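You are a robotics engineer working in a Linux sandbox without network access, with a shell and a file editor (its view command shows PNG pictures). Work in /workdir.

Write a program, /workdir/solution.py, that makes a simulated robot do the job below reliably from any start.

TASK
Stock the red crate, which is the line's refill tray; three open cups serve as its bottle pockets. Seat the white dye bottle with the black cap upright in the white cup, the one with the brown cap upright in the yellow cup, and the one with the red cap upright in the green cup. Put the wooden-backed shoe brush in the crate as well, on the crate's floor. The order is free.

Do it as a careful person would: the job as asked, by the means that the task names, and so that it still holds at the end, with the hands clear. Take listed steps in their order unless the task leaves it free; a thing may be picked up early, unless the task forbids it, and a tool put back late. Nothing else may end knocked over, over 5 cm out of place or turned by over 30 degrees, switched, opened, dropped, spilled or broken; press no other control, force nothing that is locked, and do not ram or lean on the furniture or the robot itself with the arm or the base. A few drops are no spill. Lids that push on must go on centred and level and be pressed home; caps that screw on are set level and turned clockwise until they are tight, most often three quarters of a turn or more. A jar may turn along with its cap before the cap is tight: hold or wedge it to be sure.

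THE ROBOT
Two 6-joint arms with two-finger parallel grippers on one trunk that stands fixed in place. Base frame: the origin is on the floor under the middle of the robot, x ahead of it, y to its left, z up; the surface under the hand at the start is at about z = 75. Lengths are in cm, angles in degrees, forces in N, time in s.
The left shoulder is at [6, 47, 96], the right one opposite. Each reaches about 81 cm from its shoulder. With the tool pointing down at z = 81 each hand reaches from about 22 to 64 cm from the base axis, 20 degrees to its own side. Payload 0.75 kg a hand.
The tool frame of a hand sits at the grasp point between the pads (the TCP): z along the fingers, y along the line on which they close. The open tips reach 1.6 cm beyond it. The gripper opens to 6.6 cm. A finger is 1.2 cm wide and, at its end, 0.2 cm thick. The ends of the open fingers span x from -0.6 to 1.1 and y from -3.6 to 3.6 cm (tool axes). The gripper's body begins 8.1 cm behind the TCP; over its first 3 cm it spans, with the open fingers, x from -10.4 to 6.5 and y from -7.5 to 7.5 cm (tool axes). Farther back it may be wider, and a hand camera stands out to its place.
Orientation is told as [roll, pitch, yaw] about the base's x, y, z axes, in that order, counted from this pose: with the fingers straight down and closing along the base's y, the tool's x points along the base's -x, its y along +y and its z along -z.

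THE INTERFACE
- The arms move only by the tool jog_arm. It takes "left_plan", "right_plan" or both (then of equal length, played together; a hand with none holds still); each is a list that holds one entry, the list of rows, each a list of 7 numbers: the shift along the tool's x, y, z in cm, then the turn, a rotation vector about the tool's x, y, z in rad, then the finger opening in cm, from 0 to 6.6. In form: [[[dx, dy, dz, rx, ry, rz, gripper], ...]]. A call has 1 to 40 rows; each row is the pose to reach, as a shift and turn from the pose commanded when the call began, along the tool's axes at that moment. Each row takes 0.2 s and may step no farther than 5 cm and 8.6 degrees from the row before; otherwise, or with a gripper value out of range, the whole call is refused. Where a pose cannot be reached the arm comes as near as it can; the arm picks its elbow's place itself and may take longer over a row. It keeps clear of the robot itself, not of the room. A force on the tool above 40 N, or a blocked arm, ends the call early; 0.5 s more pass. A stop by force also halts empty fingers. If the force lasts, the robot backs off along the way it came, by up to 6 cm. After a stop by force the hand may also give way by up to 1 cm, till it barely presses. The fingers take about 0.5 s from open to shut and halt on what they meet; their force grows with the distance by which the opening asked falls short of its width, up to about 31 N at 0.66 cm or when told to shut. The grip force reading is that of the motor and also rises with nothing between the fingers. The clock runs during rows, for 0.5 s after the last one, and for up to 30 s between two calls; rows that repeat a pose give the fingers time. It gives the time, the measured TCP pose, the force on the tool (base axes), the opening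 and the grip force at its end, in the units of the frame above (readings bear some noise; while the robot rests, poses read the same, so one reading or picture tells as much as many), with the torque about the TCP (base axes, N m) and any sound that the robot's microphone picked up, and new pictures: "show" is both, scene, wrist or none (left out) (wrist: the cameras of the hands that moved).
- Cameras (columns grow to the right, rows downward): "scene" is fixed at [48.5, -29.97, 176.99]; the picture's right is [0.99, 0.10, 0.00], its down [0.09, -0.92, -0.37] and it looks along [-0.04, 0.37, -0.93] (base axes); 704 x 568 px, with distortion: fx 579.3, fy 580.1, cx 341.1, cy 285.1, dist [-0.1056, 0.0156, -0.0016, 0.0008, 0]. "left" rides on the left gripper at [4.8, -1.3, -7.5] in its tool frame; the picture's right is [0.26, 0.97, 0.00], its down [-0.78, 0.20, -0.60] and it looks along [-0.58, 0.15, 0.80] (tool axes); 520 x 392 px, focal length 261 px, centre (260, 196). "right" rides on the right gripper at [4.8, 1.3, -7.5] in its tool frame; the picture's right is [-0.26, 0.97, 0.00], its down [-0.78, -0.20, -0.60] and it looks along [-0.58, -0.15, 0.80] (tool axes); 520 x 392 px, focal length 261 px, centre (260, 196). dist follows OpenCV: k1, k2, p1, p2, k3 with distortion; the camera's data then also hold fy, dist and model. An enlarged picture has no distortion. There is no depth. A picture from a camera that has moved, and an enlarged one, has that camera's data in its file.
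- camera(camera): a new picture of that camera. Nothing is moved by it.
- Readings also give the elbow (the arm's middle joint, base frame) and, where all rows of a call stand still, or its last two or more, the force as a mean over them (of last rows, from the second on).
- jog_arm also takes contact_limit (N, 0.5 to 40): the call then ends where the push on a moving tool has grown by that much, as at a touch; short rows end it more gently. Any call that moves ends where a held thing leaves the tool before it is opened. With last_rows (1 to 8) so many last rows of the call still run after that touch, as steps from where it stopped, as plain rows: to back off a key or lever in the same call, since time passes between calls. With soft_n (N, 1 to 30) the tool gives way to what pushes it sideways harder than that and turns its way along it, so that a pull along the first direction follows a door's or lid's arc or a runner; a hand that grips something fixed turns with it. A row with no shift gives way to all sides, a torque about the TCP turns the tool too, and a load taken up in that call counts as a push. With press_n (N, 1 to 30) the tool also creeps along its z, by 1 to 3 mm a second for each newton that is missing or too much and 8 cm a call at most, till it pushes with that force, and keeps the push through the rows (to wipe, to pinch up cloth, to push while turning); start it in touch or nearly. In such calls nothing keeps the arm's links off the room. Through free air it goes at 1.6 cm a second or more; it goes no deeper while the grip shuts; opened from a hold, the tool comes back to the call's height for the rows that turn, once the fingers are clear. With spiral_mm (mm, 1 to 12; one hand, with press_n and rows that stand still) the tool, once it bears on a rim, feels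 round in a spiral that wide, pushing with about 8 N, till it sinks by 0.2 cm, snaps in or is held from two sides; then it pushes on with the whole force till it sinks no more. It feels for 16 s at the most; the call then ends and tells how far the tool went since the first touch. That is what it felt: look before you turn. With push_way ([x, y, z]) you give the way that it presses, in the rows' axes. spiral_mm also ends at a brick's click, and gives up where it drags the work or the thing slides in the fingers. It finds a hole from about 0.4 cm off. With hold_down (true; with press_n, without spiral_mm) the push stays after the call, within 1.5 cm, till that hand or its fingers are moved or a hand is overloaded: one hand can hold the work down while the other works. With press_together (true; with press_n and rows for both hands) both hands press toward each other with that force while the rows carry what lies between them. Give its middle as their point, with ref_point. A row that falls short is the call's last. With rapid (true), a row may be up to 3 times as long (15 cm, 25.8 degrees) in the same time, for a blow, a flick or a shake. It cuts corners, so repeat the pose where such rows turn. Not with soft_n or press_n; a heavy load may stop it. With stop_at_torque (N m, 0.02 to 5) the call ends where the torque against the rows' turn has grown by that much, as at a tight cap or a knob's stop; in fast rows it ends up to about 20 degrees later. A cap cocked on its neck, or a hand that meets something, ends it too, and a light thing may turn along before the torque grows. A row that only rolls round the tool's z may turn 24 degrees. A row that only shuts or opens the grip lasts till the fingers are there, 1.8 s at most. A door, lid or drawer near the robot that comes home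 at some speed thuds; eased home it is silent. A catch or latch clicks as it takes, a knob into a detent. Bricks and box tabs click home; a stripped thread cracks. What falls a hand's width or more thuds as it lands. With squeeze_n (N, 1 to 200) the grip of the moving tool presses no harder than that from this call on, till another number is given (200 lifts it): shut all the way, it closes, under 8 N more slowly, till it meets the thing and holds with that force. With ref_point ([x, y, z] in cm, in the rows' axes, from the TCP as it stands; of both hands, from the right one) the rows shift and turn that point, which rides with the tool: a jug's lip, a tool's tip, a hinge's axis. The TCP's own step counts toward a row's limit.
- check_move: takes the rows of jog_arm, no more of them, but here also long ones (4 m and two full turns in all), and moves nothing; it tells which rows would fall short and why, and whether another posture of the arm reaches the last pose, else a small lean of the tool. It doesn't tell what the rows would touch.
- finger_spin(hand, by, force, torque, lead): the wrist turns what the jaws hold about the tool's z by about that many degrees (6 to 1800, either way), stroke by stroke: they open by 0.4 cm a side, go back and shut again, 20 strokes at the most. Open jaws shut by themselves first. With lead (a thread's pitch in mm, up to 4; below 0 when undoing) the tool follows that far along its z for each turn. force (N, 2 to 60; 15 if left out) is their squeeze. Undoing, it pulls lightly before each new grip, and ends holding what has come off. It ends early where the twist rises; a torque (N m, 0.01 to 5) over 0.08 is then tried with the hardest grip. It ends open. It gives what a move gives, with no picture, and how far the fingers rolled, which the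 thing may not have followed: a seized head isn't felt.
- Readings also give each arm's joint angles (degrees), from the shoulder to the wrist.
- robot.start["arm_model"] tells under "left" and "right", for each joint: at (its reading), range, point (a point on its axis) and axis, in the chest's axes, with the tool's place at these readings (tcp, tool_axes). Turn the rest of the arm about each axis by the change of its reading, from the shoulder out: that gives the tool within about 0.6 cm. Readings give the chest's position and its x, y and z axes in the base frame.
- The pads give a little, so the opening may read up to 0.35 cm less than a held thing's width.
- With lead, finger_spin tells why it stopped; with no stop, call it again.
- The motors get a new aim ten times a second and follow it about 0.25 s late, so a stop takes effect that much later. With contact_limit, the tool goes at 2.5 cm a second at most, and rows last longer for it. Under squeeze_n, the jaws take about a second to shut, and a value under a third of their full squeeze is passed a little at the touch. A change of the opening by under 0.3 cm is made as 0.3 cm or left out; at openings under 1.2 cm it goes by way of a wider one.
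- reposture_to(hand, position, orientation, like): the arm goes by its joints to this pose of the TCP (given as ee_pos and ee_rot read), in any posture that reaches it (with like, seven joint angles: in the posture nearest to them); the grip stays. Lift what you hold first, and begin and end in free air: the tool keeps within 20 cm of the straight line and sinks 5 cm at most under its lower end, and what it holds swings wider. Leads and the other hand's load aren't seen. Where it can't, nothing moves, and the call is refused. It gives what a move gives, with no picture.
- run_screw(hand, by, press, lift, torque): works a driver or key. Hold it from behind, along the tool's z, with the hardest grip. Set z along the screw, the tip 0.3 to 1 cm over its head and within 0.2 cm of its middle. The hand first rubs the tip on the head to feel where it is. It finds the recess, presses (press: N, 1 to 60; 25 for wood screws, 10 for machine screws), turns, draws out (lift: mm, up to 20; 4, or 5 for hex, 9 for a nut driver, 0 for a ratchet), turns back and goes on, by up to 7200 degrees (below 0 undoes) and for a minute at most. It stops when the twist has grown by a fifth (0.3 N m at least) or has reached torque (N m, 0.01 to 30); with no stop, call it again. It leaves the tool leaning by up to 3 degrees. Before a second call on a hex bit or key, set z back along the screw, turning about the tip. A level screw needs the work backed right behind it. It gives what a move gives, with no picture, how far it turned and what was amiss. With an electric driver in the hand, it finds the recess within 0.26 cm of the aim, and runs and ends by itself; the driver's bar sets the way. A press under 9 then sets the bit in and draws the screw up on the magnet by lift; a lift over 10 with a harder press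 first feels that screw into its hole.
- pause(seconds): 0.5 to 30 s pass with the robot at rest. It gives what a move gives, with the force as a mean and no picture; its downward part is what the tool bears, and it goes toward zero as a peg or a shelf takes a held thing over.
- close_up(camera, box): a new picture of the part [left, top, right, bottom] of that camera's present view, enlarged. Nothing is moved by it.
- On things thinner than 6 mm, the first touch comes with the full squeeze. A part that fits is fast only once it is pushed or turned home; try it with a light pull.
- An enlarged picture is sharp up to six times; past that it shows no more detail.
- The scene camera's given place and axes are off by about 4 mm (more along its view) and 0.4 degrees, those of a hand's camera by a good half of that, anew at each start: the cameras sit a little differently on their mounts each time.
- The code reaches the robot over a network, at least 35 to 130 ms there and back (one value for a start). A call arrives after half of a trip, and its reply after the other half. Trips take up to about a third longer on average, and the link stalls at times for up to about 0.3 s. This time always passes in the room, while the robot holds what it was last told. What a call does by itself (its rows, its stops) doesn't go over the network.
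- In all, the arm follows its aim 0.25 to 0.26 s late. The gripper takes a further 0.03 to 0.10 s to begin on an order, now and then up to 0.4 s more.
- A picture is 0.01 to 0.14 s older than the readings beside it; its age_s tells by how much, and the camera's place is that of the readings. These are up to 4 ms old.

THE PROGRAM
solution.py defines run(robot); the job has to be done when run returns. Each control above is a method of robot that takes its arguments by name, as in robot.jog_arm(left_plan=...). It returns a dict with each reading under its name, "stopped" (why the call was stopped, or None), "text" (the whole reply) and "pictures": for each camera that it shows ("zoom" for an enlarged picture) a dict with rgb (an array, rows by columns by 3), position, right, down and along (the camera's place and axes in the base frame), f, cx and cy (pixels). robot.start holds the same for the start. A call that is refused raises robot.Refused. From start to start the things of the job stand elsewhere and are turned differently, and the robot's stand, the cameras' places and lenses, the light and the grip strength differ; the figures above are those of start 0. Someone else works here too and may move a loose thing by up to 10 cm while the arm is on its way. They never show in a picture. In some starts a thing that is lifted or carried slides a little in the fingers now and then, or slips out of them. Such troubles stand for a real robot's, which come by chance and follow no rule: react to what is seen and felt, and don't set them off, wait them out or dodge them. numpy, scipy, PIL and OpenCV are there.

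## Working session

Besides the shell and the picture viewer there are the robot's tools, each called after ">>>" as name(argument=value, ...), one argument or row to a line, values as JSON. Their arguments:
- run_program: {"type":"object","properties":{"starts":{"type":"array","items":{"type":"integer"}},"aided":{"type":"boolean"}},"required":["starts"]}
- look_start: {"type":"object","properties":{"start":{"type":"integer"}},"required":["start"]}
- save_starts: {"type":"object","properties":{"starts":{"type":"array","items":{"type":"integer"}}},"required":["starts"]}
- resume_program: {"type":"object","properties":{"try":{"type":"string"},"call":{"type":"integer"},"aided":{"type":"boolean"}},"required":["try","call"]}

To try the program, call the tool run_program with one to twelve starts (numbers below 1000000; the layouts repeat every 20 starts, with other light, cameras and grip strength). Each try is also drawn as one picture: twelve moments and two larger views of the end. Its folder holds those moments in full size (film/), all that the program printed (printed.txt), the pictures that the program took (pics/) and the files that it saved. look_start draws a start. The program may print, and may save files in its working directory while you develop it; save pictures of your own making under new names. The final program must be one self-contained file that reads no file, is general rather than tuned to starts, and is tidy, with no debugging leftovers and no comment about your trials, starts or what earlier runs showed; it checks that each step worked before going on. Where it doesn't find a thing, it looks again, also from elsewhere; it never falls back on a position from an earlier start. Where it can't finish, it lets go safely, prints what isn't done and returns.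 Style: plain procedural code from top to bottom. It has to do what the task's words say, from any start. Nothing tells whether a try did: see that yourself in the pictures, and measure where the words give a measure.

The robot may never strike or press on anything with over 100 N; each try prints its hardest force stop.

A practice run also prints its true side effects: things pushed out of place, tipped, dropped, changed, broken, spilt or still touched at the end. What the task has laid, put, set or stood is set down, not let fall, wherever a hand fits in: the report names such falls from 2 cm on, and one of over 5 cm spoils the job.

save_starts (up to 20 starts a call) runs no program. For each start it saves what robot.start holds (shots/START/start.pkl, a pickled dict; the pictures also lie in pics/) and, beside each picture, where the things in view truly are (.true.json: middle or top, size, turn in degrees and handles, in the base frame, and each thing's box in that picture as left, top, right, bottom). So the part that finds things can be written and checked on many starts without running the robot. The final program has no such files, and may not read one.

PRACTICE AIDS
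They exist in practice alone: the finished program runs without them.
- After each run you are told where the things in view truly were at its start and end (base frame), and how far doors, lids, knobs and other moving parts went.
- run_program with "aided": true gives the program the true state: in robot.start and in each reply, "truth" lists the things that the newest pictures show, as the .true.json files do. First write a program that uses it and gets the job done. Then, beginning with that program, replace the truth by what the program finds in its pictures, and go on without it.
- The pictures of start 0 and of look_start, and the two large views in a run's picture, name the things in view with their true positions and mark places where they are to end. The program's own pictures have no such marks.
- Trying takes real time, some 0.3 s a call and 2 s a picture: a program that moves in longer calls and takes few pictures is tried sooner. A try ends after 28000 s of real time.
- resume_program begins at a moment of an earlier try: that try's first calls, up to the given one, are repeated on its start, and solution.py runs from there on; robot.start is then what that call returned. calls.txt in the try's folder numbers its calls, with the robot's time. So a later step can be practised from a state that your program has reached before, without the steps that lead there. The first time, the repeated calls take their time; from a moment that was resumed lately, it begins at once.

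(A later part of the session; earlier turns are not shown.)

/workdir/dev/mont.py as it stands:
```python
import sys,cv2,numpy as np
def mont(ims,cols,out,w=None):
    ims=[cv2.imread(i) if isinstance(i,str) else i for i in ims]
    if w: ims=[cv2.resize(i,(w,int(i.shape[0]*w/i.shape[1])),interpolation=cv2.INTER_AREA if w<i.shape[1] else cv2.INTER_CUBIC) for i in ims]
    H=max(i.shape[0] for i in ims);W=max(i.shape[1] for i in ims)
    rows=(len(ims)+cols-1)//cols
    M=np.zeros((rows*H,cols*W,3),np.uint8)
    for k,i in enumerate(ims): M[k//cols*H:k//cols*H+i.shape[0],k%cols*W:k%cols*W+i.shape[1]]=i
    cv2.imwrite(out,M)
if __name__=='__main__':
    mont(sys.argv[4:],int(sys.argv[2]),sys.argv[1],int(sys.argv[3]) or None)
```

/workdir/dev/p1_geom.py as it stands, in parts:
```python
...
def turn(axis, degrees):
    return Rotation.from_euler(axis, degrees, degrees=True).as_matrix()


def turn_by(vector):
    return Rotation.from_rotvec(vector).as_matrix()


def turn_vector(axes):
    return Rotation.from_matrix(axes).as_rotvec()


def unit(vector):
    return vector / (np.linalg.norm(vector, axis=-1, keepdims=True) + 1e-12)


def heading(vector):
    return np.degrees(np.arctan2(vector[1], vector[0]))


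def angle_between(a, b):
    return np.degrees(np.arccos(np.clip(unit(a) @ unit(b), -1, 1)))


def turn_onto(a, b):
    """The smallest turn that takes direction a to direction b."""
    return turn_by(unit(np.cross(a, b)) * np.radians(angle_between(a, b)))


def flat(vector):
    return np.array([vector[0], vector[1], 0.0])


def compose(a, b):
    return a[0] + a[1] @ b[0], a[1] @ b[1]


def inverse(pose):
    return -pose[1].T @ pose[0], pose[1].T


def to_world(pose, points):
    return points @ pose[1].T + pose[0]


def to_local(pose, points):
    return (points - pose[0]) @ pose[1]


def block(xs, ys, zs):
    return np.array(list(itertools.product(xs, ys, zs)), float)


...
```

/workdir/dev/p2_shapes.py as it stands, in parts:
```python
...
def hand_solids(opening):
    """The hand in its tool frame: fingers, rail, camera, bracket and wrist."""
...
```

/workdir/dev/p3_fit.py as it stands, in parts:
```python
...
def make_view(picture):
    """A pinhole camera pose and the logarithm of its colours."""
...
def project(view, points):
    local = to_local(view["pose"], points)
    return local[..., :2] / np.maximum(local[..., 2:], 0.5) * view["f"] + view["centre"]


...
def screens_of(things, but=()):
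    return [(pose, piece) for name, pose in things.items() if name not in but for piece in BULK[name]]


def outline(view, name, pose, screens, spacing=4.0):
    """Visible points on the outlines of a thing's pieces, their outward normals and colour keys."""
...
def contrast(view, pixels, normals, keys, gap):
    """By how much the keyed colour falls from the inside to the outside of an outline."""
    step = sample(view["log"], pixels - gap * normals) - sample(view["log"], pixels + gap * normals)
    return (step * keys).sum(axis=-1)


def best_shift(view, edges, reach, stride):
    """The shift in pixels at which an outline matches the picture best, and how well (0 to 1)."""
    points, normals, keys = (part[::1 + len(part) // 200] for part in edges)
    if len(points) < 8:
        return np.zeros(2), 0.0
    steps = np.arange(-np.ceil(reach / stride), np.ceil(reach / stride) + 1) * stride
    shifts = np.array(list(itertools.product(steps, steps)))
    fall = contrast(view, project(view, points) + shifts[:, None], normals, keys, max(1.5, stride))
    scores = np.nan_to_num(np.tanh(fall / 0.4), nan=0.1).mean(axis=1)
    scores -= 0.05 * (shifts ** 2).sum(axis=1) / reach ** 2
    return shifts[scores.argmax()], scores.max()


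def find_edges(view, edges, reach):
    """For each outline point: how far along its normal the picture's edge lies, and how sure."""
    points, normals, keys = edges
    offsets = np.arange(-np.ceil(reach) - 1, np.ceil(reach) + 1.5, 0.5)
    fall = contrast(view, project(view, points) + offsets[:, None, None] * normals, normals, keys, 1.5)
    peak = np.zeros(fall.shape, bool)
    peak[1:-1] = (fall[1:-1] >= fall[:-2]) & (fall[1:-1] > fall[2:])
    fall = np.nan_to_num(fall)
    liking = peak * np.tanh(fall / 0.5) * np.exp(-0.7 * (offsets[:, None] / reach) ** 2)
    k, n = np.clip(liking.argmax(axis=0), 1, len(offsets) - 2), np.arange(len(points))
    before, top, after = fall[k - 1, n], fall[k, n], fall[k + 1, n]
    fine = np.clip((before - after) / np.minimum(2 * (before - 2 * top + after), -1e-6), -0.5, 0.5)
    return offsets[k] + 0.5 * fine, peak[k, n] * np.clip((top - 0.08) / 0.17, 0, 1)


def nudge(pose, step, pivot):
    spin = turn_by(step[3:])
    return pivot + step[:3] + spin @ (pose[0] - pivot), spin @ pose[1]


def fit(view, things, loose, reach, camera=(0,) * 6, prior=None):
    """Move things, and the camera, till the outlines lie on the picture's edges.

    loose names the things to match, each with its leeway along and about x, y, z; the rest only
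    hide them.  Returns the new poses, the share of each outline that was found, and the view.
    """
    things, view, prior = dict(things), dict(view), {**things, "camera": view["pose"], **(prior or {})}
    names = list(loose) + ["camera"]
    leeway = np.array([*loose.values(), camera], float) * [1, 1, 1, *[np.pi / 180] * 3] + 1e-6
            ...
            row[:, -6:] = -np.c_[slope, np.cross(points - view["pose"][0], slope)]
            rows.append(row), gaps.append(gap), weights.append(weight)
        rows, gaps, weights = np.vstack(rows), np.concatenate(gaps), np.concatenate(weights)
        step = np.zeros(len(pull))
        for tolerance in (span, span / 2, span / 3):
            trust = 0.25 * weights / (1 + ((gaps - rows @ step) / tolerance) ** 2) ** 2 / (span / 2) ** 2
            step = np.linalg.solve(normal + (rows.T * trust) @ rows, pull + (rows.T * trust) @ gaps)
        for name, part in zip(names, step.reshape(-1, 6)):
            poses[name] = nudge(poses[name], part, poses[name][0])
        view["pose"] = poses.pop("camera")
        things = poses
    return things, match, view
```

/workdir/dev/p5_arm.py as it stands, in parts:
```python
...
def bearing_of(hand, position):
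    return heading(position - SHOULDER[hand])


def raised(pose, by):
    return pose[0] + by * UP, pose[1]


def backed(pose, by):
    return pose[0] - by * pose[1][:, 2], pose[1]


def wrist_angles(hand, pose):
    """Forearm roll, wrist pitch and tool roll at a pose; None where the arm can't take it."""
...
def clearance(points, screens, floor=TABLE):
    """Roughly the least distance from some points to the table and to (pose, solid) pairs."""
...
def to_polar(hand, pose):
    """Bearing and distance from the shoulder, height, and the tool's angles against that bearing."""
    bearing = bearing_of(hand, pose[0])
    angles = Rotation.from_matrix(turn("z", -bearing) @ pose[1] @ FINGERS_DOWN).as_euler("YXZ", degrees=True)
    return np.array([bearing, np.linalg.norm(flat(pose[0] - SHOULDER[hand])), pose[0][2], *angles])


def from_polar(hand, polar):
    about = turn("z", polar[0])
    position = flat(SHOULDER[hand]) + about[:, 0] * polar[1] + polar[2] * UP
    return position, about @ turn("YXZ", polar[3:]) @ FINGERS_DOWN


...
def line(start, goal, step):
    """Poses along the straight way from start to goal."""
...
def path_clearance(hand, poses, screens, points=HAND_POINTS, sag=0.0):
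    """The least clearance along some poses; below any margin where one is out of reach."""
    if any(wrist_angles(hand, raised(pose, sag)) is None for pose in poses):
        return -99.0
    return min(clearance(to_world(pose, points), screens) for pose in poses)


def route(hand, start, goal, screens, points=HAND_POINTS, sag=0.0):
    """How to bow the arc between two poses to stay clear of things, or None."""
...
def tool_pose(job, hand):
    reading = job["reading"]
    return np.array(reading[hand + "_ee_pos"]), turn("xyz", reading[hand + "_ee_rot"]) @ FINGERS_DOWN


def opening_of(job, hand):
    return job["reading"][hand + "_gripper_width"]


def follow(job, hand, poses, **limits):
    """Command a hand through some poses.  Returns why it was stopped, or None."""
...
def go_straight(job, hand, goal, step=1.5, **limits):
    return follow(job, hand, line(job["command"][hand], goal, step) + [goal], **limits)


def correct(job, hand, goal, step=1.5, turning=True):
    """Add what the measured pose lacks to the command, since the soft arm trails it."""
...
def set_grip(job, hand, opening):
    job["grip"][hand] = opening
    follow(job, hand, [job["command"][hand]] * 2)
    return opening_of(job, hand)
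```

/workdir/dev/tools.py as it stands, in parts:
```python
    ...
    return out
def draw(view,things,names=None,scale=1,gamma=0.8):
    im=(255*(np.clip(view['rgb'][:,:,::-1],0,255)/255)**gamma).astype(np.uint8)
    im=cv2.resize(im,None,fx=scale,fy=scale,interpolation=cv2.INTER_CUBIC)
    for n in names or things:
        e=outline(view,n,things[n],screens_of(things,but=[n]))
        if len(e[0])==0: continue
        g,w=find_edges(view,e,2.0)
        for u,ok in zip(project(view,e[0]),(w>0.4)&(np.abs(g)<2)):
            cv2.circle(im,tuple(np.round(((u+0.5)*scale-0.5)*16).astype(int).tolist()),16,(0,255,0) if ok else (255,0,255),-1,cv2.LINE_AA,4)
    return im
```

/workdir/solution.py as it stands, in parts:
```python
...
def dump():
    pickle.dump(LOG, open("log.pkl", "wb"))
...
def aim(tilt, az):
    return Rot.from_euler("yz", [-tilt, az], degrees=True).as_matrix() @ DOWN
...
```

```bash
cd /workdir; python3 - <<'EOF'
s=open('dev/p3_fit.py').read()
a=s.index('def best_shift'); b=s.index('def find_edges')
s=s[:a]+'''def best_swing(view, edges, reach, stride, rolls=(0,)):
    """The turn about the camera, of up to reach pixels, that lays an outline best on the picture.

    Returns the turn in the base frame and a score of at most 1.
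    """
    points, normals, keys = (part[::1 + len(part) // 160] for part in edges)
    if len(points) < 8:
        return np.eye(3), 0.0
    steps = np.arange(-np.ceil(reach / stride), np.ceil(reach / stride) + 1) * stride / view["f"]
    swings = np.array(list(itertools.product(steps, steps, np.radians(rolls))))
    turns = turn_by(swings)
    rays = to_local(view["pose"], points) @ turns.transpose(0, 2, 1)
    pixels = rays[..., :2] / rays[..., 2:] * view["f"] + view["centre"]
    fall = contrast(view, pixels, normals, keys, max(1.5, stride))
    scores = np.nan_to_num(np.tanh(fall / 0.4), nan=0.1).mean(axis=1)
    scores -= 0.05 * (swings ** 2).sum(axis=1) / steps[-1] ** 2
    axes = view["pose"][1]
    return axes @ turns[scores.argmax()] @ axes.T, scores.max()


def swung(pose, swing, pivot):
    return pivot + swing @ (pose[0] - pivot), swing @ pose[1]


'''+s[b:]
a=s.index('def nudge'); b=s.index('def fit(')
s=s[:a]+s[b:]
s=s.replace("poses[name] = nudge(poses[name], part, poses[name][0])","poses[name] = poses[name][0] + part[:3], turn_by(part[3:]) @ poses[name][1]")
open('dev/p3_fit.py','w').write(s)
EOF
cat > dev/p6_handcam.py <<'EOF'


# ---------------------------------------------------------------- looking with the hand cameras

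def blind_out(view, tool, opening):
    """Mark the part of a hand camera's picture that its own fingers cover."""
    mask = np.zeros(view["log"].shape[:2], np.uint8)
    w = opening / 2
    for side in (-1, 1):
        finger = np.vstack([block((-0.6, 1.2), (side * (w - 0.1), side * (w + 0.4)), (1.7,)),
                            block((-2.5, 2.6), (side * (w - 0.1), side * (w + 2.6)), (-3.6,)),
                            block((-2.5, 2.0), (side * w, side * (w + 2.6)), (-6.5,))])
        hull = cv2.convexHull(project(view, to_world(tool, finger)).round().astype(np.int32))
        cv2.fillConvexPoly(mask, hull, 1)
    view["log"][mask > 0] = np.nan


def arm_screens(tool, opening):
    return [(tool, piece) for piece in hand_solids(opening)]


def hand_view(job, hand):
    """A new picture from a hand's camera, and the tool pose as read at that moment."""
    view = make_view(job["robot"].camera(camera=hand)["pictures"][hand])
    tool = compose(view["pose"], inverse(job["mount"][hand]))
    blind_out(view, tool, opening_of(job, hand))
    view["screens"] = arm_screens(tool_pose(job, OTHER[hand]), opening_of(job, OTHER[hand]))
    return view, tool


def sight(view, name, expected, others, reach, leeway=(1.5, 1.5, 1.5, 4, 4, 4)):
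    """The pose of one thing near where it is expected in a hand's picture, and how well it matches."""
    things = {**others, name: expected}
    edges = outline(view, name, expected, screens_of(things, but=[name]))
    swing, _ = best_swing(view, edges, reach, 4, (-4, 0, 4))
    things[name] = swung(expected, swing, view["pose"][0])
    things, match, _ = fit(view, things, {name: leeway}, 14, prior={name: expected})
    return things[name], match[name]


def register(view, things, name):
    """Place a watching camera by the things at rest, then find the carried thing in its picture."""
    expected = things[name]
    marks = [n for n in things if n == "crate" or n in CUPS]
    edges = [outline(view, n, things[n], screens_of(things, but=[n])) for n in marks]
    swing, _ = best_swing(view, [np.vstack(part) for part in zip(*edges)], 42, 3, (-6, -3, 0, 3, 6))
    prior = {"camera": view["pose"], name: expected}
    view = {**view, "pose": swung(view["pose"], swing.T, view["pose"][0])}
    loose = dict.fromkeys(marks, (0.15, 0.15, 0.02, 0, 0, 0))
    camera = (1.0, 1.0, 1.0, 4, 4, 4)
    _, _, view = fit(view, things, loose, 10, camera, prior)
    edges = outline(view, name, expected, screens_of(things, but=[name]))
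    swing, _ = best_swing(view, edges, 22, 2, (-5, 0, 5))
    start = {**things, name: swung(expected, swing, view["pose"][0])}
    return fit(view, start, {**loose, name: (1.5, 1.5, 0.7, 4, 4, 4)}, 6, camera, prior)


def watch_post(job, hand, name, poses, holder):
    """A pose from which a free hand sees a carried thing at some poses, clear of the holding hand."""
    mount, centre = job["mount"][hand], np.mean([pose[0] for pose in poses], axis=0) + 3 * UP
    arm = [screen for tool in holder for screen in arm_screens(tool, OPEN)]
    ray = mount[1] @ unit(np.array([0, -0.33, 1]))
    blank = {"f": job["lens"]["f"], "centre": job["lens"]["centre"], "size": job["lens"]["size"],
             "log": np.zeros((*job["lens"]["size"][::-1], 3), np.float32), "pose": mount}
    blind_out(blank, (np.zeros(3), np.eye(3)), OPEN)
    posts = []
    for bearing, slope, distance in itertools.product(range(-180, 180, 15), (38, 48, 58), (32, 37, 43)):
        along = aim(bearing, 90 - slope)[:, 2]
        axes = aim(bearing, 72 - slope)
        axes = turn_onto(axes @ ray, along) @ axes
        tool = centre - distance * along - axes @ mount[0], axes
        angles = wrist_angles(hand, tool)
        if angles is None or angles[1] < 30 or abs(angles[2]) > 100 or tool[0][2] < TABLE + 24:
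            continue
        if clearance(to_world(tool, HAND_POINTS), arm) < 6:
            continue
        seen = []
        for pose, holding in zip(poses, holder):
            view = {**blank, "pose": compose(tool, mount), "screens": arm_screens(holding, 3.0)}
            things = {**job["things"], name: pose}
            seen += [len(outline(view, n, things[n], screens_of(things, but=[n]))[0])
                     for n in (name, CUP_FOR.get(name, "crate"))]
        posts.append((np.log(np.array(seen) + 1).mean(), tool))
    return [tool for _, tool in sorted(posts, key=lambda post: -post[0])]
EOF
cat > dev/p7_flow.py <<'EOF'


# ---------------------------------------------------------------- choosing grasps and places

CAP_GRIP, BRUSH_GRIP = 14.2, 3.3
SAG = 3.0
TRAVEL_HEIGHT = TABLE + 24
STANDOFF = 7.0
CRATE_TOP = TABLE + CRATE_HEIGHT


def parking(hand):
    position = SHOULDER[hand] + turn("z", 25 if hand == "left" else -25) @ [20.0, 0, 14]
    return position, aim(bearing_of(hand, position), 10)


def approach(grasp):
    """The poses above and just short of a grasp."""
    near = backed(grasp, STANDOFF)
    return raised(near, max(TRAVEL_HEIGHT - near[0][2], 2)), near


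def lifted(tool, pose, name):
    """The tool pose that holds a thing just above the crate's rim."""
    return raised(tool, CRATE_TOP + 3.5 - to_world(pose, THING_POINTS[name])[:, 2].min())


def free_way(job, hand, name, tool, pose):
    """The least clearance of a hand that comes to a thing at a pose and lifts it, or the reverse."""
    screens = screens_of(job["things"], but=[name])
    above, near = approach(tool)
    if wrist_angles(hand, raised(lifted(tool, pose, name), SAG)) is None:
        return -99.0
    poses = line(above, near, 4) + line(near, tool, 2.5) + line(tool, lifted(tool, pose, name), 4)
    return path_clearance(hand, poses, screens)


def bottle_plans(job, name):
    """Ways to take a standing bottle by its cap and seat it, as (cost, hand, grasp, seat)."""
    things, plans = job["things"], []
    seat = raised(things[CUP_FOR[name]], CUP_FLOOR)
    for hand, tilt in itertools.product(HANDS, range(30, 70, 5)):
        tools = [(p[0] + CAP_GRIP * UP, aim(bearing_of(hand, p[0]), tilt)) for p in (things[name], seat)]
        gap = min(free_way(job, hand, name, tool, pose) for tool, pose in zip(tools, (things[name], seat)))
        if gap > 1.0:
            plans.append((tilt / 10 - min(gap, 3), hand, tools[0], seat))
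    return plans


def brush_plans(job):
    """Ways to take the brush across its back and lay it on the crate's floor."""
    things, plans = job["things"], []
    brush, crate = things["brush"], things["crate"]
    screens = screens_of(things, but=["brush"])
    spots = []
    for along, across, skew in itertools.product(np.arange(-7.5, 8, 1.5), np.arange(-8, 8.1, 0.5), (-8, 0, 8)):
        spot = compose(crate, (np.array([along, across, CRATE_FLOOR]), turn("z", skew)))
        spots.append((clearance(to_world(spot, THING_POINTS["brush"]), screens, floor=0), along, skew, spot))
    spots = [max(group, key=lambda spot: spot[0]) for _, group in
             itertools.groupby(sorted(spots, key=lambda spot: spot[1:3]), key=lambda spot: spot[1:3])]
    for hand, end, tilt, shift in itertools.product(HANDS, (0, 180), (0, 8, 16, 24), (0, 1.5, 3)):
        grasp = turn("z", end) @ [-shift, 0, BRUSH_GRIP], aim(end, tilt)
        pick_gap = free_way(job, hand, "brush", compose(brush, grasp), brush)
        if pick_gap < 0.8:
            continue
        for (room, _, _, spot), about in itertools.product(spots, (0, 180)):
            spot = spot[0], spot[1] @ turn("z", about)
            if room > 1.0:
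                gap = min(room, free_way(job, hand, "brush", compose(spot, grasp), spot))
                if gap > 0:
                    cost = tilt / 60 + shift / 8 - min(gap, 2) - min(pick_gap, 1.5) - min(room, 3) / 4
                    plans.append((cost, hand, compose(brush, grasp), spot))
    return plans


# ---------------------------------------------------------------- taking and putting

def travel(job, hand, goal, name=None, held=None):
    """Swing a hand, with what it holds, to a pose above the things."""
    now = tool_pose(job, hand)
    screens = screens_of(job["things"], but=[name]) + arm_screens(tool_pose(job, OTHER[hand]), OPEN)
    points = np.vstack([HAND_POINTS, to_world(held, THING_POINTS[name])]) if name else HAND_POINTS
    start = from_polar(hand, to_polar(hand, now))
    bow = route(hand, start, goal, screens, points, SAG - 1 if name else 0)
    debug("travel", hand, goal[0], bow)
    if bow is None:
        return False
    if name in CUP_FOR:
        goal = raised(goal, 1.5)
    return follow(job, hand, arc(hand, job["command"][hand], goal, 2.2 if name else 3.5, *bow)) is None


def withdraw(job, hand):
    """Take an open hand back along its fingers and up."""
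    now = tool_pose(job, hand)
    if now[0][2] < TRAVEL_HEIGHT - 1:
        axes = job["command"][hand][1]
        above, near = approach(raised((now[0], axes), 1.5))
        follow(job, hand, line(job["command"][hand], near, 1.5) + line(near, above, 3))


def park(job, hand):
    if np.linalg.norm(job["command"][hand][0] - parking(hand)[0]) > 1:
        withdraw(job, hand)
        travel(job, hand, parking(hand))


def take(job, hand, name, tool):
    """Steer the open hand onto a thing by its own camera and grip it.

    Returns the thing's pose in the tool frame, or None where it isn't gripped.
    """
    others = {n: pose for n, pose in job["things"].items() if n != name}
    pose = job["things"][name]
    grasp = compose(inverse(pose), tool)
    above, near = approach(tool)
    if not travel(job, hand, above) or go_straight(job, hand, near, 2.5):
        return None
    for look, back in enumerate((3.0, 0, 0, 0, 0, 0)):
        view, now = hand_view(job, hand)
        pose, match = sight(view, name, pose, others, 60 if look == 0 else 24)
        goal = compose(pose, grasp)
        if name in CUP_FOR:
            goal = goal[0], tool[1]
        error = to_local(now, goal[0])
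        debug("take", name, back, "match", round(match, 2), "error", error, pose=(name, pose), view=view)
        if match < 0.4:
            return None
        if look > 1 and np.all(np.abs(error) < (0.3, 0.3, 0.45)):
            break
        if correct(job, hand, backed(goal, back), turning=name not in CUP_FOR and look < 2):
            return None
    width = set_grip(job, hand, 0.0)
    debug("width", width)
    if abs(width - (2.7 if name in CUP_FOR else BRUSH_WIDTH)) > 0.55:
        set_grip(job, hand, OPEN)
        return None
    return compose(inverse(now), pose)


def levelled(hand, tool, axis):
    """Tool axes that bring a held bottle's axis upright by the wrist's pitch and roll alone."""
    across = turn("z", bearing_of(hand, tool[0]))[:, 1]
    wanted = turn_vector(turn_onto(axis, UP))
    pitch, roll, _ = np.linalg.lstsq(np.c_[across, tool[1][:, 2], axis], wanted, rcond=0.05)[0]
    return turn_by(pitch * across) @ turn_by(roll * tool[1][:, 2]) @ tool[1]


def holding_pose(hand, name, held, spot):
    """The tool pose that has a held thing at a spot."""
    if name not in CUP_FOR:
        return compose(spot, inverse(held))
    axis = held[1][:, 2]
    axes = aim(bearing_of(hand, spot[0]), angle_between(axis, -UP), -heading(-axis))
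    return spot[0] - axes @ held[0], axes


def put(job, hand, name, held, spot):
    """Lift the held thing, carry it over its spot, and lower it there under the other hand's eye."""
    watcher, things = OTHER[hand], job["things"]
    now = tool_pose(job, hand)
    rise = lifted(now, things[name], name)[0][2] - now[0][2] + (SAG if name in CUP_FOR else 1.5)
    if go_straight(job, hand, raised((now[0], job["command"][hand][1]), rise), 1.5):
        return False
    view, now = hand_view(job, hand)
    pose, match = sight(view, name, compose(now, held), {}, 20)
    debug("lifted", name, "match", round(match, 2), "slid", compose(inverse(now), pose)[0] - held[0], pose=(name, pose), view=view)
    if match > 0.4:
        held = compose(inverse(now), pose)
    down = holding_pose(hand, name, held, spot)
    over = lifted(down, spot, name)
    hover = over[0][2] - down[0][2]
    posts = watch_post(job, watcher, name, [raised(spot, hover), raised(spot, 3)], [over, raised(down, 3)])
    if not any(travel(job, watcher, post) for post in posts[:5]):
        return False
    if not travel(job, hand, raised(over, 1), name, held):
        return False
    height = hover
    for look in range(12):
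        view, _ = hand_view(job, watcher)
        now = tool_pose(job, hand)
        seen, match, view = register(view, {**things, name: compose(now, held)}, name)
        pose = seen[name]
        target = raised(seen[CUP_FOR[name]], CUP_FLOOR) if name in CUP_FOR else spot
        error = target[0] - pose[0]
        debug("put", name, {n: round(m, 2) for n, m in match.items()}, "error", error, "tilt", round(angle_between(pose[1][:, 2], UP), 1), pose=(name, pose), view=view, things=seen, target=target)
        if -error[2] < 0.6:
            break
        axes = levelled(hand, now, pose[1][:, 2]) if name in CUP_FOR else target[1] @ pose[1].T @ now[1]
        centred = np.linalg.norm(flat(error)) < 0.4
        if look == 0:
            height = hover - 1.5
        elif centred or height < 7:
            height = 5.0 if height > 7 else -1.2
        position = now[0] + error + height * UP + (axes @ now[1].T - np.eye(3)) @ (now[0] - pose[0])
        if height > 0:
            stopped = correct(job, hand, (position, axes), 1.2)
        else:
            stopped = go_straight(job, hand, (job["command"][hand][0] + position - now[0], job["command"][hand][1]), 0.5, contact_limit=7)
        if stopped and "left the tool" in stopped:
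            return False
    set_grip(job, hand, OPEN)
    return True


def run(robot):
    start = robot.start
    job = {"robot": robot, "reading": start, "grip": dict.fromkeys(HANDS, OPEN), "things": {}}
    views = {hand: make_view(start["pictures"][hand]) for hand in HANDS}
    job["command"] = {hand: tool_pose(job, hand) for hand in HANDS}
    job["mount"] = {hand: compose(inverse(tool_pose(job, hand)), views[hand]["pose"]) for hand in HANDS}
    job["lens"] = views["left"]
    todo = ["brush", "black bottle", "brown bottle", "red bottle"]
    for attempt in range(8):
        for hand in HANDS:
            park(job, hand)
        survey(job)
        if not todo:
            break
        name = todo[0]
        if angle_between(job["things"][name][1][:, 2], UP) > 10 or job["things"][name][0][2] > TABLE + 1:
            todo.remove(name)
            continue
        plans = brush_plans(job) if name == "brush" else bottle_plans(job, name)
        if not plans:
            debug("no plan", name)
            todo.append(todo.pop(0))
            continue
        cost, hand, tool, spot = min(plans, key=lambda plan: plan[0])
        debug("plan", name, round(cost, 2), hand, to_polar(hand, tool), spot[0], round(heading(spot[1][:, 0])))
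        held = take(job, hand, name, tool)
        if held is not None and put(job, hand, name, held, spot):
            todo.remove(name)
        set_grip(job, hand, OPEN)
EOF
cat > dev/p8_aid.py <<'EOF'

def survey(job):
    r = job["robot"].camera(camera="scene")
    T = true_things(r["truth"])
    rng = np.random.default_rng(int(job["reading"]["clock"] * 10))
    for n, p in T.items():
        if n in job["things"] and np.linalg.norm(p[0] - job["things"][n][0]) > 1: debug("CHANGED", n, job["things"][n][0], p[0], "tilt", angle_between(p[1][:, 2], UP))
    job["things"].update(T)
    if not job.get("zoomed"):
        job["zoomed"] = True
        view = make_view(r["pictures"]["scene"])
        for n, half in (("crate", 125), ("brush", 70), ("brown bottle", 70), ("red bottle", 70)):
            u = project(view, T[n][0] + 7 * UP)
            job["robot"].close_up(camera="scene", box=[int(max(0, u[0] - half * 1.24)), int(max(0, u[1] - half)), int(min(704, u[0] + half * 1.24)), int(min(568, u[1] + half))])
EOF
cat > dev/p9_debug.py <<'EOF'

import pickle, time, traceback
np.set_printoptions(precision=2, suppress=True, linewidth=200)
NAMES={'black dye bottle':'black bottle','brown dye bottle':'brown bottle','red dye bottle':'red bottle','shoe brush':'brush','reject crate':'crate','mixing cup':'white cup','batch cup':'yellow cup','used glue cup':'green cup'}
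def true_things(tr):
    T={t['name']:t for t in tr}; out={}
    for n,m in NAMES.items():
        if n not in T: continue
        t=T[n]; c=np.array(t['centre'],float)
        if 'bottle' in n:
            ax=unit(np.array(T[n+' cap']['centre'])-c) if n+' cap' in T and t['tilt']>0 else UP
            out[m]=(c-7.4*ax,turn_onto(UP,ax))
        else: out[m]=(c-UP*t['size'][2]/2,turn('z',t['yaw'])@turn('x',t['tilt'] if t['tilt']>20 else 0))
    for n,m in {'mix cup':'white cup','mixed cup':'yellow cup','dirty cup':'green cup'}.items():
        if n in T and m not in out: out[m]=(np.array(T[n]['top'])-0.4*UP,np.eye(3))
    return out
DBG = {"calls": [], "views": [], "n": 0, "truth": None, "clock": 0}
class Spy:
    def __init__(s, robot): s.r = robot; s.start = robot.start; DBG["calls"].append(("start", {}, robot.start))
    def __getattr__(s, k):
        def f(**kw):
            r = getattr(s.r, k)(**kw); DBG["n"] += 1
            DBG["calls"].append((k, kw, r)); DBG["clock"] = r.get("clock", DBG["clock"])
            if r.get("truth") and r.get("pictures"): DBG["truth"] = r["truth"]
            if r.get("stopped"): debug("STOP", r["stopped"][:110])
            for key in r:
                if "sound" in key or "heard" in key: debug("SOUND", key, r[key])
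            return r
        return f
def debug(*a, pose=None, view=None, things=None, target=None):
    extra = ""
    if pose and DBG["truth"]:
        T = true_things(DBG["truth"])
        if pose[0] in T:
            t = T[pose[0]]
            extra = f" | off {pose[1][0] - t[0]} ax {np.degrees(np.cross(t[1][:, 2], pose[1][1][:, 2])[:2]).round(1)}"
    if view is not None:
        DBG["views"].append({"n": DBG["n"], "tag": a[0], "pose": view["pose"], "screens": view["screens"], "things": things or dict([pose]), "name": pose[0] if pose else None})
        extra += f" v{len(DBG['views']) - 1}"
    DBG["out"].write(f"{DBG['n']} {DBG['clock']:.0f}s " + " ".join(str(x) for x in a).replace("np.float64", "") + extra + "\n"); DBG["out"].flush()
_run = run
def run(robot):
    DBG["out"] = open("out.txt", "w")
    try: _run(Spy(robot))
    finally:
        DBG["out"].close(); DBG.pop("out"); pickle.dump(DBG, open("log.pkl", "wb"))
EOF
python3 - <<'EOF'
s=open('/workdir/dev/tools.py').read()
a=s.index('NAMES='); b=s.index('def draw')
s=s[:a]+'''_s=open('/workdir/dev/p9_debug.py').read(); exec(_s[_s.index('NAMES='):_s.index('DBG =')])
def debug(*a,**k): pass
def load(run): return pickle.load(open(glob.glob(f'/workdir/runs/{int(run):03d}_*')[0]+'/log.pkl','rb'))
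'''+s[b:]
open('/workdir/dev/tools.py','w').write(s)
EOF
cat > dev/build.sh <<'EOF'
#!/bin/bash
cd /workdir/dev
if [ "$1" = aid ]; then cat p1_* p2_* p3_* p5_* p6_* p7_* p8_* p9_* > ../solution.py; else cat p1_* p2_* p3_* p4_* p5_* p6_* p7_* p9_* > ../solution.py; fi
EOF
chmod +x dev/build.sh; dev/build.sh aid
cat > dev/env.py <<'EOF'
import glob
for f in sorted(glob.glob('/workdir/dev/p[1-7]_*.py'))+['/workdir/dev/tools.py']: exec(open(f).read())
EOF
cat > /tmp/g.py <<'EOF'
exec(open('dev/env.py').read()); import time
for i in (0,7,9,13,16,8):
    s=pickle.load(open(f'shots/{i}/start.pkl','rb'))
    tr=sum([json.load(open(f'shots/{i}/pics/000_{c}.true.json'))['things'] for c in ('scene','left','right')],[])
    job={'things':true_things(tr),'reading':s}
    for name in ['brush',*CUP_FOR]:
        t=time.time()
        plans = brush_plans(job) if name == "brush" else bottle_plans(job, name)
        if not plans: print(i,name,'none'); continue
        cost, hand, tool, spot = min(plans, key=lambda plan: plan[0])
        print(i,name,len(plans),round(cost,2),hand,to_polar(hand,tool),to_local(job['things']['crate'],spot[0]),round(heading(spot[1][:,0])),'%.1fs'%(time.time()-t))
        job['things'][name]=spot
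EOF
python3 /tmp/g.py
```

```text
0 brush none
0 black bottle 8 0.0 left [-21.8   43.08  89.2  -30.     0.     0.  ] [-11.    6.    0.8] 0 0.1s
0 brown bottle 3 2.82 left [-16.8   55.36  89.2  -45.     0.     0.  ] [0.  6.  0.8] -90 0.1s
0 red bottle 5 1.5 right [ 35.1   45.22  89.2  -45.     0.     0.  ] [11.   6.   0.8] -90 0.1s
7 brush 396 -2.85 right [ 17.02  51.24  78.3    0.     0.   -17.02] [ 1.5 -5.   0.5] -82 4.4s
7 black bottle 7 0.5 left [-36.61  43.6   89.2  -35.     0.     0.  ] [-11.    6.    0.8] -90 0.1s
7 brown bottle 1 4.47 left [-28.44  54.59  89.2  -55.     0.     0.  ] [0.  6.  0.8] -90 0.1s
7 red bottle 6 0.0 right [ 26.57  35.78  89.2  -30.     0.     0.  ] [11.   6.   0.8] -90 0.1s
9 brush none
9 black bottle 3 0.0 left [-11.31  30.59  89.2  -30.     0.     0.  ] [-11.    6.    0.8] -90 0.1s
9 brown bottle 6 0.39 left [ -7.94  43.42  89.2  -30.     0.     0.  ] [0.  6.  0.8] -90 0.1s
9 red bottle 10 0.88 left [-65.04  63.98  89.2  -35.     0.     0.  ] [11.   6.   0.8] -90 0.2s
13 brush none
13 black bottle 6 0.0 left [ -9.73  35.51  89.2  -30.     0.     0.  ] [-11.    6.    0.8] -90 0.1s
13 brown bottle 7 0.36 left [ -7.13  48.37  89.2  -30.     0.     0.  ] [0.  6.  0.8] -90 0.1s
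13 red bottle 7 1.81 left [-61.11  66.24  89.2  -40.     0.     0.  ] [11.   6.   0.8] -90 0.1s
16 brush none
16 black bottle 8 0.0 left [-15.38  41.48  89.2  -30.     0.     0.  ] [-11.    6.    0.8] -90 0.1s
16 brown bottle 4 1.81 left [-11.73  54.13  89.2  -40.     0.     0.  ] [0.  6.  0.8] -90 0.1s
16 red bottle 3 2.5 right [ 39.96  48.27  89.2  -55.     0.     0.  ] [11.   6.   0.8] -90 0.1s
8 brush 725 -2.85 right [ 18.82  46.49  78.3    0.     0.   -18.82] [-1.5 -5.   0.5] -98 7.4s
8 black bottle 9 0.0 left [-40.91  39.7   89.2  -30.     0.    -0.  ] [-11.    6.    0.8] -90 0.1s
8 brown bottle 3 2.83 left [-31.16  50.25  89.2  -45.     0.     0.  ] [0.  6.  0.8] -90 0.1s
8 red bottle 4 0.0 right [ 30.65  31.38  89.2  -30.     0.     0.  ] [11.   6.   0.8] -90 0.1s
```

```bash
cd /workdir; ls; ls dev; wc -l dev/*.py; cat dev/build.sh; cat dev/p1_geom.py dev/p2_shapes.py
```

```text
dev
my
pics
runs
shots
solution.py
start0
base.py
boxfit.py
build.sh
e1.py
e2.py
e3.py
e4.py
env.py
mont.py
p1_geom.py
p2_shapes.py
p3_fit.py
p5_arm.py
p6_handcam.py
p7_flow.py
p8_aid.py
p9_debug.py
tools.py
   49 dev/base.py
   39 dev/boxfit.py
   20 dev/e1.py
   42 dev/e2.py
   21 dev/e3.py
   37 dev/e4.py
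    2 dev/env.py
   11 dev/mont.py
   79 dev/p1_geom.py
   57 dev/p2_shapes.py
  174 dev/p3_fit.py
  164 dev/p5_arm.py
   84 dev/p6_handcam.py
  234 dev/p7_flow.py
   14 dev/p8_aid.py
   46 dev/p9_debug.py
   17 dev/tools.py
 1090 total
#!/bin/bash
cd /workdir/dev
if [ "$1" = aid ]; then cat p1_* p2_* p3_* p5_* p6_* p7_* p8_* p9_* > ../solution.py; else cat p1_* p2_* p3_* p4_* p5_* p6_* p7_* p9_* > ../solution.py; fi
"""Stock the red crate: three dye bottles into their cups, the shoe brush onto its floor.

Lengths are in cm and angles in degrees.  A pose is a pair (position, 3 x 3 axes).
"""
import itertools

import cv2
import numpy as np
from scipy.spatial import ConvexHull
from scipy.spatial.transform import Rotation

UP = np.array([0.0, 0.0, 1.0])
TABLE = 75.0


# ---------------------------------------------------------------- geometry

def turn(axis, degrees):
    return Rotation.from_euler(axis, degrees, degrees=True).as_matrix()


def turn_by(vector):
    return Rotation.from_rotvec(vector).as_matrix()


def turn_vector(axes):
    return Rotation.from_matrix(axes).as_rotvec()


def unit(vector):
    return vector / (np.linalg.norm(vector, axis=-1, keepdims=True) + 1e-12)


def heading(vector):
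    return np.degrees(np.arctan2(vector[1], vector[0]))


def angle_between(a, b):
    return np.degrees(np.arccos(np.clip(unit(a) @ unit(b), -1, 1)))


def turn_onto(a, b):
    """The smallest turn that takes direction a to direction b."""
    return turn_by(unit(np.cross(a, b)) * np.radians(angle_between(a, b)))


def flat(vector):
    return np.array([vector[0], vector[1], 0.0])


def compose(a, b):
    return a[0] + a[1] @ b[0], a[1] @ b[1]


def inverse(pose):
    return -pose[1].T @ pose[0], pose[1].T


def to_world(pose, points):
    return points @ pose[1].T + pose[0]


def to_local(pose, points):
    return (points - pose[0]) @ pose[1]


def block(xs, ys, zs):
    return np.array(list(itertools.product(xs, ys, zs)), float)


def lathe(profile, sides=32):
    a = np.arange(sides) * 2 * np.pi / sides
    return np.vstack([np.c_[r * np.cos(a), r * np.sin(a), np.full(sides, z)] for z, r in profile])


def solid(corners, key=None):
    """A convex piece.  key weighs log(R, G, B) so that the piece outshines its surroundings."""
    faces = np.unique(ConvexHull(corners).equations.round(4), axis=0)
    return {"corners": corners, "faces": faces, "key": key}


# ---------------------------------------------------------------- what the things look like

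WHITE, DARK, RED = (0, 0, 1), (0, 0, -1), (1, -1, 0)
YELLOW, GREEN, WOOD = (0, 1, -1), (-1, 1, 0), (0, 1.5, 0)

BOTTLE_RADIUS, BOTTLE_HEIGHT = 2.77, 15.1
BOTTLE = [solid(lathe([(0.0, 2.6), (0.4, 2.77), (7.8, 2.77)]), WHITE),
          solid(lathe([(7.8, 2.77), (9.9, 2.77)])),
          solid(lathe([(9.9, 2.77), (11.5, 2.77), (13.3, 1.2)]), WHITE),
          solid(lathe([(13.3, 1.38), (15.1, 1.38)]), DARK)]
BRUSH_LENGTH, BRUSH_WIDTH, BRUSH_HEIGHT = 16.0, 5.2, 3.8
BRUSH = [solid(block((-8, 8), (-2.6, 2.6), (2.0, 3.7)), WOOD),
         solid(block((-7.5, 7.5), (-2.2, 2.2), (0, 2.0)))]
CRATE_HEIGHT, CRATE_FLOOR = 10.0, 0.5
CRATE_INSIDE, CRATE_RIM = np.array([17.4, 12.4]), np.array([18.7, 13.7])
CRATE_OUTLINE = [solid(np.vstack([block((-18.7, 18.7), (-13.7, 13.7), (9.0, 10.0)),
                                  block((-18, 18), (-13, 13), (0,))]), RED)]
CRATE_WALLS = [solid(block(xs, ys, (0, CRATE_HEIGHT))) for xs, ys in (
    ((-18.7, 18.7), (-13.7, -12.4)), ((-18.7, 18.7), (12.4, 13.7)),
    ((-18.7, -17.4), (-13.7, 13.7)), ((17.4, 18.7), (-13.7, 13.7)))]
CUPS = {"white cup": (4.45, 9.0, WHITE), "yellow cup": (4.45, 9.0, YELLOW),
        "green cup": (4.0, 8.0, GREEN)}
CUP_FLOOR = 0.4
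CUP_FOR = {"black bottle": "white cup", "brown bottle": "yellow cup", "red bottle": "green cup"}
SHAPE = {"crate": CRATE_OUTLINE, "brush": BRUSH, **dict.fromkeys(CUP_FOR, BOTTLE),
         **{name: [solid(lathe([(0, r - 0.25), (h, r)]), key)] for name, (r, h, key) in CUPS.items()}}
BULK = {**SHAPE, "crate": CRATE_WALLS}


def hand_solids(opening):
    """The hand in its tool frame: fingers, rail, camera, bracket and wrist."""
    w = opening / 2
    fingers = [np.vstack([block((-0.6, 1.1), (s * w, s * (w + 0.3)), (1.6,)),
                          block((-2.5, 2.5), (s * w, s * (w + 2.4)), (-3.8,)),
                          block((-2.0, 2.0), (s * w, s * (w + 2.4)), (-7.5,))]) for s in (-1, 1)]
    rest = [block((-2.2, 2.2), (-7.5, 7.5), (-11.5, -7.5)),
            block((2.2, 6.5), (-2.5, 2.5), (-10.5, -8.0)),
            block((-10.6, -2.2), (-2.5, 2.5), (-14.0, -8.3)),
            block((-3.0, 3.0), (-3.0, 3.0), (-23.0, -11.5))]
    return [solid(corners) for corners in fingers + rest]


def fill(pieces, spacing=1.3):
    """Points spread through some solids, for clearance tests."""
    points = []
    for piece in pieces:
        corners = piece["corners"][::1 if len(piece["corners"]) < 20 else 4]
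        for a, b in itertools.combinations(corners, 2):
            points.append(np.linspace(a, b, int(np.linalg.norm(b - a) / spacing) + 2))
    points = np.vstack([piece["corners"] for piece in pieces] + points)
    return points[np.unique(np.round(points / spacing), axis=0, return_index=True)[1]]


HAND_POINTS = fill(hand_solids(6.6))
THING_POINTS = {"brush": fill(BRUSH), **dict.fromkeys(CUP_FOR, fill(BOTTLE))}
```

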